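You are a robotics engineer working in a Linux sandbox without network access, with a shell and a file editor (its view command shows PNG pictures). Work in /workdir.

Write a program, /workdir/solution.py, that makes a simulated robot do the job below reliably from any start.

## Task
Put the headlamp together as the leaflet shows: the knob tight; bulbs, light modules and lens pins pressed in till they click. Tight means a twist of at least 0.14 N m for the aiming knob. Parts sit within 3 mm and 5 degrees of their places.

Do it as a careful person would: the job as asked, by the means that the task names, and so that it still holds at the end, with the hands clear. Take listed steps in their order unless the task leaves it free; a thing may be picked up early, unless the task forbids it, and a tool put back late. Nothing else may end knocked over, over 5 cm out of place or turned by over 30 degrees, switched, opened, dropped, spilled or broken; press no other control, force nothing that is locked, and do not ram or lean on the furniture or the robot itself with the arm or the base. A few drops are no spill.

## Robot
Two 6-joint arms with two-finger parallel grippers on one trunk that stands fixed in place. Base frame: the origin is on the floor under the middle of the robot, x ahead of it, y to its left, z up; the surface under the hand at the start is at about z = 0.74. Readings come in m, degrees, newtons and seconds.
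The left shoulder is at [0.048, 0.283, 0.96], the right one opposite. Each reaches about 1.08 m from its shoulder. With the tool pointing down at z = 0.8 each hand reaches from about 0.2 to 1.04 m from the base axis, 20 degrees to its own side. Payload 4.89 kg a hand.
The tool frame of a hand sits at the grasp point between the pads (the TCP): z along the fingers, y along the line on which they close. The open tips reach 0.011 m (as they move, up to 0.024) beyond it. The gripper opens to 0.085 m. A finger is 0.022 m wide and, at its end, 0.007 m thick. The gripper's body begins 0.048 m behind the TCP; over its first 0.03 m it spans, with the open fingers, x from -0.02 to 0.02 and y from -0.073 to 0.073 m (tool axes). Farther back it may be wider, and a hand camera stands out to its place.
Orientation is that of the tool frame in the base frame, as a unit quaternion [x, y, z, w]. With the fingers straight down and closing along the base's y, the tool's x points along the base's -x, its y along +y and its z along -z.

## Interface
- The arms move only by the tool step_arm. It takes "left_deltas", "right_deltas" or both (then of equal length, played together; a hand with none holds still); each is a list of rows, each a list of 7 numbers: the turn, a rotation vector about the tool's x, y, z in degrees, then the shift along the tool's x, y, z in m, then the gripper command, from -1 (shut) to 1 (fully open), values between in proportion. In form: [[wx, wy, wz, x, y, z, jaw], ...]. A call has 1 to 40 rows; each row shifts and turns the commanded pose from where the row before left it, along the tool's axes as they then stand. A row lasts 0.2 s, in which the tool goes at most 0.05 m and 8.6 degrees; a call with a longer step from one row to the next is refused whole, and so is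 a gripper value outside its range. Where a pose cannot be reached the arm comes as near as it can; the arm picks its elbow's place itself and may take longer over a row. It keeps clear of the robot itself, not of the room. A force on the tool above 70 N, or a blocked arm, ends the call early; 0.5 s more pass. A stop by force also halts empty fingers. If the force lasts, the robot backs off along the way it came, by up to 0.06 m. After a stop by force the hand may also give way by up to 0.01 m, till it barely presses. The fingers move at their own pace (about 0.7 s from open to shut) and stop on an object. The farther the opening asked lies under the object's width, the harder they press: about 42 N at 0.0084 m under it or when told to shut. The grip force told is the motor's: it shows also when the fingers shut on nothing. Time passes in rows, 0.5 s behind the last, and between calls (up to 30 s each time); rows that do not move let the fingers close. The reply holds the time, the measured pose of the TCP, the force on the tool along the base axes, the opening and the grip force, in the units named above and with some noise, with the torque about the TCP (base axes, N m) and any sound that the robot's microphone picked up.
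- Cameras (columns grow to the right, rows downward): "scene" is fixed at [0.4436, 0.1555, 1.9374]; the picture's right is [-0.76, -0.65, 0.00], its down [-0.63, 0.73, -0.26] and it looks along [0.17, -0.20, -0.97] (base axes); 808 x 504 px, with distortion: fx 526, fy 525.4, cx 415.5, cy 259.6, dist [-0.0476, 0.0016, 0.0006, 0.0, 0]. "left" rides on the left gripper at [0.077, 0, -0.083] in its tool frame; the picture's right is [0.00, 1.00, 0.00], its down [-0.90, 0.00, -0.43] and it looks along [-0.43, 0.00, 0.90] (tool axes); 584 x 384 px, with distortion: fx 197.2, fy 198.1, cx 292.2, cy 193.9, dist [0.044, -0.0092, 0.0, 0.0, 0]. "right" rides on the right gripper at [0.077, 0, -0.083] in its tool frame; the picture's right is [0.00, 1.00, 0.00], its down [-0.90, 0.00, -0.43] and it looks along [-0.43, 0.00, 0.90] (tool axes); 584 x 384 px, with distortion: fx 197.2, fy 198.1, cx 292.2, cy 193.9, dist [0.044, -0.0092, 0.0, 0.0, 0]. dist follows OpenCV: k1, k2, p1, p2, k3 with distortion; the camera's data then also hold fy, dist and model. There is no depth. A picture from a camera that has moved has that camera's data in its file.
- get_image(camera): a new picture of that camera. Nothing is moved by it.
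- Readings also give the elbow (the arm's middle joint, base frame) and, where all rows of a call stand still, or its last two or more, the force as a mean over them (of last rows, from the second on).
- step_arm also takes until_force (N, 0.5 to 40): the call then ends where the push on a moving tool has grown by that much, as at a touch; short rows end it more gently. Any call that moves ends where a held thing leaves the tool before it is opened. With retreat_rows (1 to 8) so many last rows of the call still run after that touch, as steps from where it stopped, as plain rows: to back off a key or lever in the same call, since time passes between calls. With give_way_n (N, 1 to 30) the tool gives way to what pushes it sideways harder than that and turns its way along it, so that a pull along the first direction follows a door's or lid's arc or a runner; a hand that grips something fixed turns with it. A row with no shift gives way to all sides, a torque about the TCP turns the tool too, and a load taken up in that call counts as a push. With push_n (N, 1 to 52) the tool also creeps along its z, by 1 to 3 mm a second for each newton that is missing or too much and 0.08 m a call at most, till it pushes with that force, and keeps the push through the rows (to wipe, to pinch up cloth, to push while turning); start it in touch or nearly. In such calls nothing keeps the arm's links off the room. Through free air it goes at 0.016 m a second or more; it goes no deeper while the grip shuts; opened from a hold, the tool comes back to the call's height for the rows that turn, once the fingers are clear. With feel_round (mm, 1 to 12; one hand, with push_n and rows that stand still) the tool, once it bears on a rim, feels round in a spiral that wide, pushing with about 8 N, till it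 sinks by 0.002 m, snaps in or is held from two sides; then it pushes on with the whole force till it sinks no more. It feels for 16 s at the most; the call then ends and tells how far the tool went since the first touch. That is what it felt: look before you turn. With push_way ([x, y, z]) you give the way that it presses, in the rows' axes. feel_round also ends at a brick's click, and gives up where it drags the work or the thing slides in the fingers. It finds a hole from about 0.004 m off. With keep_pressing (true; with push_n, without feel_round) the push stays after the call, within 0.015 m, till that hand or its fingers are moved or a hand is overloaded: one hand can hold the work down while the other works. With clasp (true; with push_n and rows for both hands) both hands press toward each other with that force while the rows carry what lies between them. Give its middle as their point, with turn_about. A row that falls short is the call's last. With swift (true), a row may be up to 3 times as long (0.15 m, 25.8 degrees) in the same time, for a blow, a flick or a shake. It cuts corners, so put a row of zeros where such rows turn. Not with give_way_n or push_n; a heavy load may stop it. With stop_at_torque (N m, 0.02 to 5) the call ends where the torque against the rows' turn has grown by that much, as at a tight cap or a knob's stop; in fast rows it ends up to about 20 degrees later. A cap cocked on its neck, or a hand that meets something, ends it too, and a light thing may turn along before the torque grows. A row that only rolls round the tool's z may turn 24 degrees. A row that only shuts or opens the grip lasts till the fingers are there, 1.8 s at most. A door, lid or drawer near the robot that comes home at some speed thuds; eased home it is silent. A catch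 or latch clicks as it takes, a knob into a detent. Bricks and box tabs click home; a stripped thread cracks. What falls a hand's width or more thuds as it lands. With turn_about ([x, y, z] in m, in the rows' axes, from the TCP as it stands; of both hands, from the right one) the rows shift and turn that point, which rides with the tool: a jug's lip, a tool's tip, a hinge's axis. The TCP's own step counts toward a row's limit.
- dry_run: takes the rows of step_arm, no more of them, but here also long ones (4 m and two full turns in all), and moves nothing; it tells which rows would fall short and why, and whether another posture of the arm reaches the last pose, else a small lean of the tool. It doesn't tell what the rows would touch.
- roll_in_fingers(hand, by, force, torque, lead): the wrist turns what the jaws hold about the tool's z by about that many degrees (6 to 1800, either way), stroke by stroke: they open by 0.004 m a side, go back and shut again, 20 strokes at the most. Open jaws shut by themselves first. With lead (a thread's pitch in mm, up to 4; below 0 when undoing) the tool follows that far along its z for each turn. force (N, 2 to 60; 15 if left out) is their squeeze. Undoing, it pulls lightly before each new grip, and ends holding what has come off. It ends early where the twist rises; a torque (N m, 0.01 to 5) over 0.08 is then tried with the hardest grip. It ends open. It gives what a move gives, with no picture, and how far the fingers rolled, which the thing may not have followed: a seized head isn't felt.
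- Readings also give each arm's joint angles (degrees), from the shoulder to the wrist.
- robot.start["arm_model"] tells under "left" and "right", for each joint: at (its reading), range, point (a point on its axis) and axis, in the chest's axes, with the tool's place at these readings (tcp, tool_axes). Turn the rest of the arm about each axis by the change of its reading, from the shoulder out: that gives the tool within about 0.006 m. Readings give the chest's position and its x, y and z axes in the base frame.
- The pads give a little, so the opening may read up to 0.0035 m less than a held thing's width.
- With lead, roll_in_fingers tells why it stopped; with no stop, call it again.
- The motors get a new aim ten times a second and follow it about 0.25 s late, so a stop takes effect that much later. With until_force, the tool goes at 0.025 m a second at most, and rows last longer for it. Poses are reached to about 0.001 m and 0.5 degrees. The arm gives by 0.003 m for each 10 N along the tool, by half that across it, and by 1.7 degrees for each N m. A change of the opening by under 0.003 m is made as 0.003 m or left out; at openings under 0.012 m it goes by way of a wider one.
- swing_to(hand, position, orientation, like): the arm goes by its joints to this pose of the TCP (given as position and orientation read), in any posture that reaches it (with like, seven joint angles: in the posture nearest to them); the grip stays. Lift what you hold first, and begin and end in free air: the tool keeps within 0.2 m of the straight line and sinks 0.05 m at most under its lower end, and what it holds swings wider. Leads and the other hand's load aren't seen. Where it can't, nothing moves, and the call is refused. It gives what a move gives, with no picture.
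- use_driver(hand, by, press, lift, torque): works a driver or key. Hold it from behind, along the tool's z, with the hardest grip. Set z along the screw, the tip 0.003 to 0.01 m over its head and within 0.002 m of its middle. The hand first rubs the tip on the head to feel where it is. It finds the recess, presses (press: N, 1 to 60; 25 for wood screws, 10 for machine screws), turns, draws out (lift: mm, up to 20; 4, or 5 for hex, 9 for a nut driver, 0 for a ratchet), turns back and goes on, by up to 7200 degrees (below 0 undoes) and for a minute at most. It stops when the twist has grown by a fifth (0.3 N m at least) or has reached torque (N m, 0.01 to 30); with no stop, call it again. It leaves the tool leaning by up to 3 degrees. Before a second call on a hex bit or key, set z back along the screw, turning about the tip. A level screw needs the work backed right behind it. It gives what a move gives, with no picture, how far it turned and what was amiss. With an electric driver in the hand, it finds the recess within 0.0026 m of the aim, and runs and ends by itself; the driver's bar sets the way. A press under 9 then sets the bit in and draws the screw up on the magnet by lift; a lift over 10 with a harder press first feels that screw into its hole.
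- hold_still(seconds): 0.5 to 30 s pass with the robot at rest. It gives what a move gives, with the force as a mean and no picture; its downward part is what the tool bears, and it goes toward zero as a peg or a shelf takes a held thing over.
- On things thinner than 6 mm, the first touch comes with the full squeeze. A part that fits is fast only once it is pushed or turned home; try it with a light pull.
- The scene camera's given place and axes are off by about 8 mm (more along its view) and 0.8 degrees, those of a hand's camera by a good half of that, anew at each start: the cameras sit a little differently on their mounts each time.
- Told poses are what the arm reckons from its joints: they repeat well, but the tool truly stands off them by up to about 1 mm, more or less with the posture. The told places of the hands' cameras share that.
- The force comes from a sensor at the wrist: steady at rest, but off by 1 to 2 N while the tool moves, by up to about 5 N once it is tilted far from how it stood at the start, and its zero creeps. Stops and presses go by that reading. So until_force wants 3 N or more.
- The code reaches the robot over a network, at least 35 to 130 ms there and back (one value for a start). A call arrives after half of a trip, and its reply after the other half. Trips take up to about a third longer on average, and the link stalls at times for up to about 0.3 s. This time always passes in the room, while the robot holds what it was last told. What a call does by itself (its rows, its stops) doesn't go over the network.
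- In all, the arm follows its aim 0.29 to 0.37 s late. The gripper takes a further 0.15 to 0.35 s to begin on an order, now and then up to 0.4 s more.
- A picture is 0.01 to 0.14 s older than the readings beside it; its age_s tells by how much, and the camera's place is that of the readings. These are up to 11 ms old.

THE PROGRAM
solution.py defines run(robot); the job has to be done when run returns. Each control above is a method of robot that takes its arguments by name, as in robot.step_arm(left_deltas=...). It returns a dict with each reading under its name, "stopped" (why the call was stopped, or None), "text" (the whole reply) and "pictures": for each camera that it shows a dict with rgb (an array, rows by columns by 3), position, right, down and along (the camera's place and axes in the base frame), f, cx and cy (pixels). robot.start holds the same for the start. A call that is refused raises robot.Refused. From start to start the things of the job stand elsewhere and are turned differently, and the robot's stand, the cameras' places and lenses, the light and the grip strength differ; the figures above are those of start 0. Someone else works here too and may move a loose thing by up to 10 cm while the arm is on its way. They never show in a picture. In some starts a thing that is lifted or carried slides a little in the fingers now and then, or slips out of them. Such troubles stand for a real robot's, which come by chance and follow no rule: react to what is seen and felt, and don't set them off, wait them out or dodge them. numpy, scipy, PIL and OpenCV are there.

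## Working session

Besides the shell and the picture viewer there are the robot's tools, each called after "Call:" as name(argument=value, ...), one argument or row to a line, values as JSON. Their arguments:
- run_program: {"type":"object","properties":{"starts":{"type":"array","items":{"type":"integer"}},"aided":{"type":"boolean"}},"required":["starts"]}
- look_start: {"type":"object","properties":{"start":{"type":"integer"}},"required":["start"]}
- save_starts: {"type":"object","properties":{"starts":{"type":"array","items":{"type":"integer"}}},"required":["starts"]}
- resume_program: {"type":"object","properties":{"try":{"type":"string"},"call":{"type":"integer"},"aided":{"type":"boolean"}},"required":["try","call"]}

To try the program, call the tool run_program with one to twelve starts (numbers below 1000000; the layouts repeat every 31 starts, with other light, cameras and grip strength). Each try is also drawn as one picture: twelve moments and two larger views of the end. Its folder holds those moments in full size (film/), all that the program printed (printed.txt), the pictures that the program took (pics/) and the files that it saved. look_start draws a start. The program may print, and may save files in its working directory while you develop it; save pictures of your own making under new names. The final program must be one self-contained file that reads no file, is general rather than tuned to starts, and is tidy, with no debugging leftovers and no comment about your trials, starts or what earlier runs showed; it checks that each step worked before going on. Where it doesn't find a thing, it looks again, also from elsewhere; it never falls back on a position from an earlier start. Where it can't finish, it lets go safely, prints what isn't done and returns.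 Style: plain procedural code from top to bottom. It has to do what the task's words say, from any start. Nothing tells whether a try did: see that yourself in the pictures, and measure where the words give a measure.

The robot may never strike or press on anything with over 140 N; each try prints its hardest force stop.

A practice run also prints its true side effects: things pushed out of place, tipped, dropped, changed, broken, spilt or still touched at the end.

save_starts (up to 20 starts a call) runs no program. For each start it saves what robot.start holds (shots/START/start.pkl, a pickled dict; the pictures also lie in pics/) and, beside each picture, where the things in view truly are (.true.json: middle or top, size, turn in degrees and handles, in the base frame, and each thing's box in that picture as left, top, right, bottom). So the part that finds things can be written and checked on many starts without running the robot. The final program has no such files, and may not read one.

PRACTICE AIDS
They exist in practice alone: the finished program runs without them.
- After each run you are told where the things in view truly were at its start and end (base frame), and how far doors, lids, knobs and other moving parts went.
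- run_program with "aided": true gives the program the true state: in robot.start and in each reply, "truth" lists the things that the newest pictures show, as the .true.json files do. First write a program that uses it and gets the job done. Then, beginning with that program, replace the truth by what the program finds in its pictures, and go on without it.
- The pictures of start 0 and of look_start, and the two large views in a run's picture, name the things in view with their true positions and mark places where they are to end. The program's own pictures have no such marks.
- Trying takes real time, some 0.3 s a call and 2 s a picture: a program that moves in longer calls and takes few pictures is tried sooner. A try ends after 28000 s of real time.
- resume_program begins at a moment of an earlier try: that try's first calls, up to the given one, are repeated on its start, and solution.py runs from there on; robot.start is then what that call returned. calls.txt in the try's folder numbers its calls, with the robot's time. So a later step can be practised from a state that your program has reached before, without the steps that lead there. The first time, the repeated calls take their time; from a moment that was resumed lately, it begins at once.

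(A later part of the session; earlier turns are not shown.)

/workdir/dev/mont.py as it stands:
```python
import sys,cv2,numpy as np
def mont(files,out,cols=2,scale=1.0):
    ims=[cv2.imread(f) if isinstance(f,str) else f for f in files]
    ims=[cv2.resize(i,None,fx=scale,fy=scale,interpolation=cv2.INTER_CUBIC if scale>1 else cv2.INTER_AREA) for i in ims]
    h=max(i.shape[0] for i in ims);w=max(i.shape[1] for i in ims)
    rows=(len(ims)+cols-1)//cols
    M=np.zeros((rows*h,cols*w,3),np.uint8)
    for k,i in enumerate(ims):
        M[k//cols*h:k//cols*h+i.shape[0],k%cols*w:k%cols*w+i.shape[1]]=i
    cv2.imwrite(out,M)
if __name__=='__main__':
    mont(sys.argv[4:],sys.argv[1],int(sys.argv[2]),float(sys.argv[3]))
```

Call:
run_program(
  starts=[3],
  aided=true,
)

```text
start 3: the program ran to its end; ended at 42 s after 36 calls; force stops 0; side effects: none; picture: runs/004_start3/film.png
truly, at the start (base frame, m): reflector bowl middle [0.884, 0.225, 0.758], turned -127.0 degrees; reflector bowl middle [0.882, 0.334, 0.758], turned 159.0 degrees; reflector bowl middle [0.667, 0.46, 0.758], turned 152.0 degrees; projector lens middle [0.833, 0.429, 0.764], turned -21.0 degrees; amber cover middle [0.598, -0.054, 0.748], turned 148.0 degrees; headlamp mask middle [0.58, 0.02, 0.756], turned -90.0 degrees; polished headlamp lens middle [0.825, -0.302, 0.765], turned -89.0 degrees; white bulb middle [0.564, 0.468, 0.748], turned 127.0 degrees; white bulb middle [0.576, 0.173, 0.748], turned 70.0 degrees; amber bulb middle [0.709, 0.177, 0.748], turned -86.0 degrees; running light module middle [0.521, -0.146, 0.747], turned 180.0 degrees; running light module middle [0.593, -0.141, 0.747], turned -148.0 degrees; running light module middle [0.685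, -0.436, 0.747], turned 12.0 degrees; running light module middle [0.702, -0.124, 0.755], turned -99.0 degrees; lens pin middle [0.662, 0.016, 0.746], turned 175.0 degrees; lens pin middle [0.689, -0.195, 0.748], turned 175.0 degrees
truly, at the end (base frame, m): reflector bowl middle [0.884, 0.225, 0.758], turned -127.0 degrees; reflector bowl middle [0.882, 0.334, 0.758], turned 159.0 degrees; reflector bowl middle [0.667, 0.46, 0.758], turned 152.0 degrees; projector lens middle [0.833, 0.429, 0.764], turned -21.0 degrees; amber cover middle [0.598, -0.054, 0.748], turned 148.0 degrees; headlamp mask middle [0.58, 0.02, 0.756], turned -90.0 degrees; polished headlamp lens middle [0.825, -0.302, 0.765], turned -89.0 degrees; white bulb middle [0.564, 0.468, 0.748], turned 127.0 degrees; white bulb middle [0.576, 0.173, 0.748], turned 70.0 degrees; amber bulb middle [0.709, 0.177, 0.748], turned -86.0 degrees; running light module middle [0.521, -0.146, 0.747], turned 180.0 degrees; running light module middle [0.593, -0.141, 0.747], turned -148.0 degrees; running light module middle [0.685, -0.436, 0.747], turned 12.0 degrees; running light module middle [0.702, -0.124, 0.755], turned -99.0 degrees; lens pin middle [0.662, 0.016, 0.746], turned 175.0 degrees; lens pin middle [0.689, -0.195, 0.748], turned 175.0 degrees
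0.6] 0.41 F [0.6, 0.1, 0.1] t 40.0 []
right go [ 0.6  -0.3   0.83] err [ 0.1  0.5 -0.4] 0.34 F [0.2, -0.1, -0.3] t 41.6 []
[{'name': 'reflector bowl', 'centre': [0.884, 0.225, 0.758], 'size': [0.058, 0.058, 0.036], 'yaw': -127.0, 'tilt': 0, 'foot_top_z': [0.74, 0.776]}, {'name': 'reflector bowl', 'centre': [0.882, 0.334, 0.758], 'size': [0.058, 0.058, 0.036], 'yaw': 159.0, 'tilt': 0, 'foot_top_z': [0.74, 0.776]}, {'name': 'reflector bowl', 'centre': [0.667, 0.46, 0.758], 'size': [0.058, 0.058, 0.036], 'yaw': 152.0, 'tilt': 0, 'foot_top_z': [0.74, 0.776]}, {'name': 'projector lens', 'centre': [0.833, 0.429, 0.764], 'size': [0.058, 0.058, 0.026], 'yaw': -21.0, 'tilt': 31, 'foot_top_z': [0.732, 0.796]}, {'name': 'amber cover', 'centre': [0.598, -0.054, 0.748], 'size': [0.058, 0.058, 0.015], 'yaw': 148.0, 'tilt': 0, 'foot_top_z': [0.74, 0.755]}, {'name': 'headlamp mask', 'centre': [0.58, 0.02, 0.756], 'size': [0.242, 0.118, 0.005], 'yaw': -90.0, 'tilt': 0, 'foot_top_z': [0.754, 0.759]}, {'name': 'polished headlamp lens', 'centre': [0.825, -0.302, 0.765], 'size': [0.252, 0.176, 0.033], 'yaw': -89.0, 'tilt': 5, 'foot_top_z': [0.74, 0.789]}, {'name': 'white bulb', 'centre': [0.564, 0.468, 0.748], 'size': [0.018, 0.018, 0.04], 'yaw': 127.0, 'tilt': 96, 'foot_top_z': [0.736, 0.761]}, {'name': 'white bulb', 'centre': [0.576, 0.173, 0.748], 'size': [0.018, 0.018, 0.04], 'yaw': 70.0, 'tilt': 96, 'foot_top_z': [0.736, 0.761]}, {'name': 'amber bulb', 'centre': [0.709, 0.177, 0.748], 'size': [0.018, 0.018, 0.04], 'yaw': -86.0, 'tilt': 96, 'foot_top_z': [0.736, 0.761]}, {'name': 'running light module', 'centre': [0.521, -0.146, 0.747], 'size': [0.026, 0.014, 0.048], 'yaw': 180.0, 'tilt': 90, 'foot_top_z': [0.74, 0.754]}, {'name': 'running light module', 'centre': [0.593, -0.141, 0.747],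 'size': [0.026, 0.014, 0.048], 'yaw': -148.0, 'tilt': 90, 'foot_top_z': [0.74, 0.754]}, {'name': 'running light module', 'centre': [0.685, -0.436, 0.747], 'size': [0.026, 0.014, 0.048], 'yaw': 12.0, 'tilt': 90, 'foot_top_z': [0.74, 0.754]}, {'name': 'running light module', 'centre': [0.702, -0.124, 0.755], 'size': [0.026, 0.014, 0.048], 'yaw': -99.0, 'tilt': 90, 'foot_top_z': [0.748, 0.762]}, {'name': 'lens pin', 'centre': [0.662, 0.016, 0.746], 'size': [0.016, 0.016, 0.031], 'yaw': 175.0, 'tilt': 76, 'foot_top_z': [0.732, 0.761]}, {'name': 'lens pin', 'centre': [0.689, -0.195, 0.748], 'size': [0.016, 0.016, 0.031], 'yaw': 175.0, 'tilt': 90, 'foot_top_z': [0.74, 0.756]}]
39.27173590660095
```

```bash
cd /workdir; ls runs/004_start3 runs/004_start3/*/ | head -100; cut -c1-300 runs/004_start3/printed.txt; cat runs/004_start3/calls.txt | head -8 | cut -c1-300
```

```text
runs/004_start3:
b0.pkl
b1.pkl
calls.txt
film
film.png
h0.pkl
h1.pkl
h2.pkl
h3.pkl
l0.pkl
l1.pkl
l2.pkl
l3.pkl
m0.pkl
m1.pkl
m2.pkl
pics
printed.txt
r0.pkl
r1.pkl
r2.pkl
s0.pkl
solution.py

runs/004_start3/film/:
00_0s.png
01_5s.png
02_5s.png
03_12s.png
04_18s.png
05_23s.png
06_23s.png
07_29s.png
08_35s.png
09_42s.png
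10_42s.png
11_42s.png

runs/004_start3/pics/:
000_left.json
000_left.png
000_right.json
000_right.png
000_scene.json
000_scene.png
003_scene.json
003_scene.png
005_left.json
005_left.png
008_left.json
008_left.png
010_left.json
010_left.png
012_left.json
012_left.png
015_left.json
015_left.png
017_left.json
017_left.png
019_left.json
019_left.png
021_left.json
021_left.png
024_left.json
024_left.png
026_left.json
026_left.png
028_left.json
028_left.png
031_left.json
031_left.png
033_left.json
033_left.png
037_right.json
037_right.png
039_right.json
039_right.png
042_right.json
042_right.png
[{'name': 'reflector bowl', 'centre': [0.884, 0.225, 0.758], 'size': [0.058, 0.058, 0.036], 'yaw': -127.0, 'tilt': 0, 'foot_top_z': [0.74, 0.776]}, {'name': 'reflector bowl', 'centre': [0.882, 0.334, 0.758], 'size': [0.058, 0.058, 0.036], 'yaw': 159.0, 'tilt': 0, 'foot_top_z': [0.74, 0.776]}, {'name
right go [ 0.45 -0.55  1.05] err [-0.1 -0.2 -0.5] 0.23 F [0.3, 0.4, 0.0] t 2.1 []
time_s: 2.1
left_position: [0.5426, 0.1404, 1.1036]
left_orientation: [0.0, 1.0, 0.0, 0.0]
left_contact_force: [0.1, 0.1, -0.3]
left_torque: [-0.01, 0.0, 0.01]
left_opening: 0.0853
left_gripper_force: 0.1
left_joint angles: [16.1, 6.9, 0.0, 88.4, 95.3, 90.0, 16.1]
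left_elbow: [0.1071, 0.399, 1.3819]
right_position: [0.4499, -0.5502, 1.0495]
right_orientation: [0.0, 1.0, 0.0, 0.002]
right_contact_force: [0.3, 0.4, 0.0]
right_torque: [-0.06, 0.06, -0.01]
right_opening: 0.0853
right_gripper_force: 0.0
right_joint angles: [-37.5, -13.0, 0.0, 115.2, 102.3, 89.9, -37.6]
right_elbow: [-0.0108, -0.3559, 1.374]
right joints allow a turn about the tool's z of: [210.0, -130.0]
chest position: [-0.0001, 0.0001, 0.9601]
chest axes: [[1.0, -0.0001, 0.0], [0.0001, 1.0, 0.0], [0.0, 0.0, 1.0]]
dict_keys(['stopped', 'text', 'time_s', 'left_position', 'left_orientation', 'left_contact_force', 'left_torque', 'left_opening', 'left_gripper_force', 'left_joint angles', 'left_elbow', 'right_position', 'right_orientation', 'right_contact_force', 'right_torque', 'right_opening', 'right_gripper_for
left go [0.45 0.55 1.05] err [ 0.2 -0.3 -0.7] 0.26 F [0.4, -0.4, -0.1] t 5.0 []
taken dict_keys(['stopped', 'text', 'taken', 'truth', 'pictures'])
left go [0.8  0.07 1.02] err [ 0.   1.  -1.9] 0.47 F [2.8, 0.0, 1.1] t 9.6 []
left go [0.84 0.1  0.98] err [-0.1 -1.8 -0.3] 0.15 F [3.0, -0.8, 0.3] t 11.7 []
left go [ 0.84 -0.05  0.98] err [0.3 1.6 0.8] 0.37 F [2.9, -0.1, 0.5] t 14.1 []
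left go [0.84 0.02 0.92] err [-0.1  0.1  0.1] 0.23 F [3.0, -0.4, 0.6] t 15.6 []
left go [0.76 0.02 0.95] err [ 0.3 -0.3  0.5] 0.11 F [0.6, -0.3, -0.1] t 17.8 []
left go [0.78 0.02 0.88] err [ 0.2 -0.2 -0.7] 0.23 F [0.3, 0.0, 0.5] t 18.9 []
left go [ 0.78 -0.08  0.86] err [-0.7 -0.4  0. ] 0.26 F [0.5, 0.4, -0.1] t 20.3 []
left go [0.7  0.02 0.86] err [ 0.   0.1 -0.8] 0.41 F [0.8, -0.1, 0.5] t 22.0 []
left go [0.62 0.02 0.82] err [ 0.2 -0.1 -0.1] 0.41 F [0.6, 0.2, 0.2] t 23.3 []
left go [ 0.62 -0.13  0.81] err [-0.4 -0.9 -0.3] 0.49 F [0.5, 0.2, 0.2] t 24.9 []
left go [ 0.72 -0.14  0.84] err [0.3 0.8 0.2] 0.11 F [-0.1, 0.6, -0.2] t 26.2 []
left go [0.62 0.17 0.84] err [-0.1  0.6 -0.2] 0.41 F [0.1, 0.1, -0.1] t 28.8 []
left go [0.89 0.27 0.84] err [ 0.9 -0.4  0.9] 0.36 F [-0.3, -0.3, 0.1] t 32.0 []
left go [0.7  0.45 1.  ] err [ 1.1 -0.5 -0.2] 0.34 F [0.1, -0.3, -0.1] t 35.2 []
right go [ 0.85 -0.3   0.88] err [0.8 1.8 1.3] 0.32 F [-0.1, 0.5, -0.1] t 38.5 []
right go [ 0.74 -0.3   0.83] err [-0.6 -1.   0.6] 0.41 F [0.6, 0.1, 0.1] t 40.0 []
right go [ 0.6  -0.3   0.83] err [ 0.1  0.5 -0.4] 0.34 F [0.2, -0.1, -0.3] t 41.6 []
[{'name': 'reflector bowl', 'centre': [0.884, 0.225, 0.758], 'size': [0.058, 0.058, 0.036], 'yaw': -127.0, 'tilt': 0, 'foot_top_z': [0.74, 0.776]}, {'name': 'reflector bowl', 'centre': [0.882, 0.334, 0.758], 'size': [0.058, 0.058, 0.036], 'yaw': 159.0, 'tilt': 0, 'foot_top_z': [0.74, 0.776]}, {'name
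39.27173590660095
1 2.1 s step_arm
2 5.0 s step_arm
3 5.0 s get_image
4 9.6 s step_arm
5 9.7 s get_image
6 11.7 s step_arm
7 11.7 s get_image
8 14.1 s step_arm
```

View /workdir/runs/004_start3/film.png

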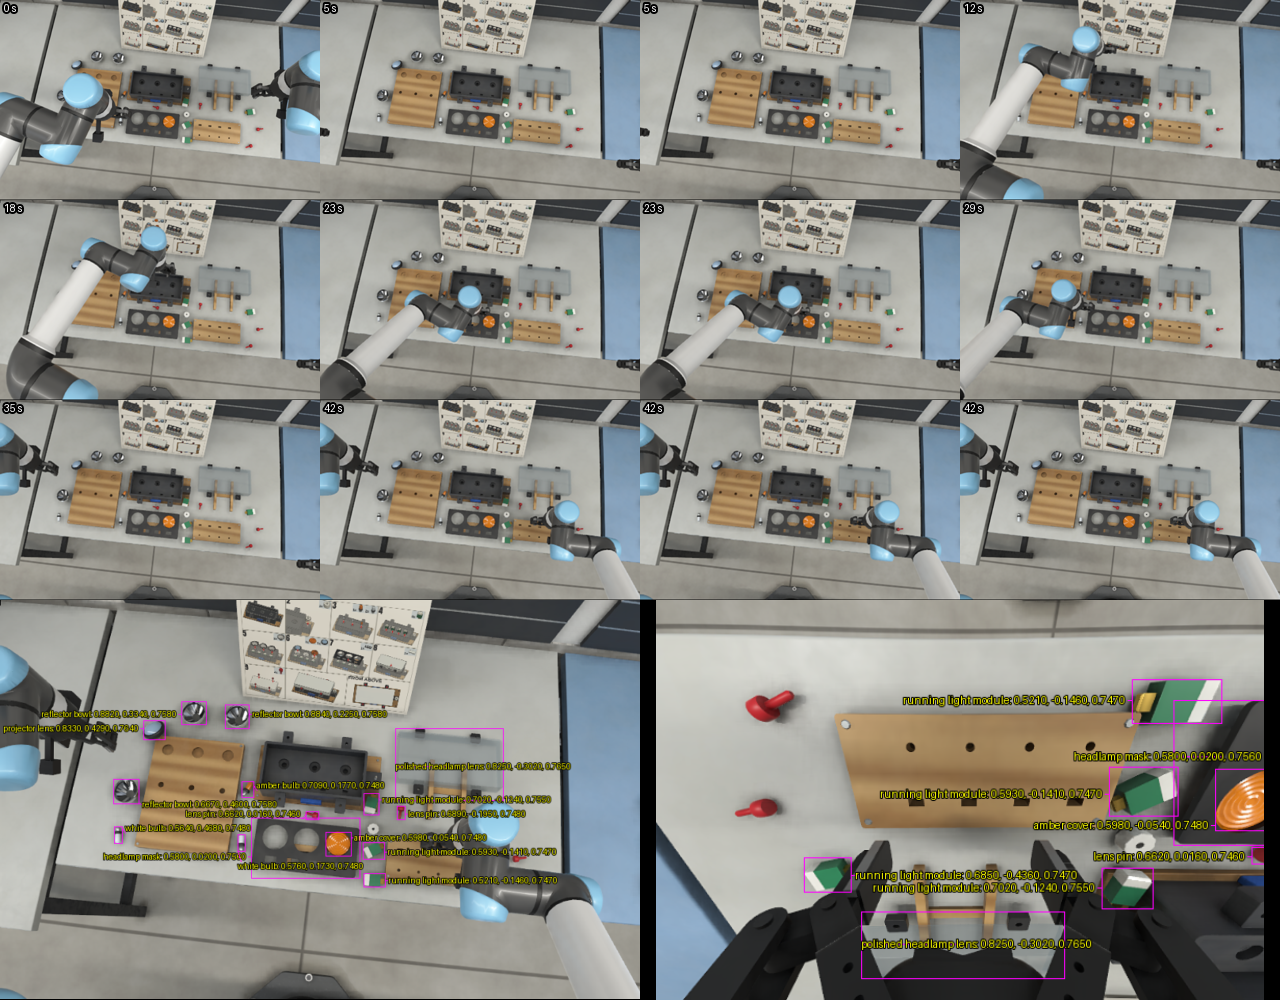

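```bash
cd /workdir; P=runs/004_start3/pics; python3 - <<'E'
import cv2,sys
sys.path.insert(0,'dev')
from mont import mont
P='runs/004_start3/pics/'
mont([cv2.rotate(cv2.imread(P+f'{n:03d}_left.png'),cv2.ROTATE_180) for n in (5,8,10,12)],'view/a.png',2,1.6)
mont([cv2.rotate(cv2.imread(P+f'{n:03d}_left.png'),cv2.ROTATE_180) for n in (15,17,19,21)],'view/b.png',2,1.6)
mont([cv2.rotate(cv2.imread(P+f'{n:03d}_left.png'),cv2.ROTATE_180) for n in (24,26,28,31)],'view/c.png',2,1.6)
mont([cv2.rotate(cv2.imread(P+f'{n}.png'),cv2.ROTATE_180) for n in ('033_left','037_right','039_right','042_right')],'view/d.png',2,1.6)
E
```

```text
(no output)
```

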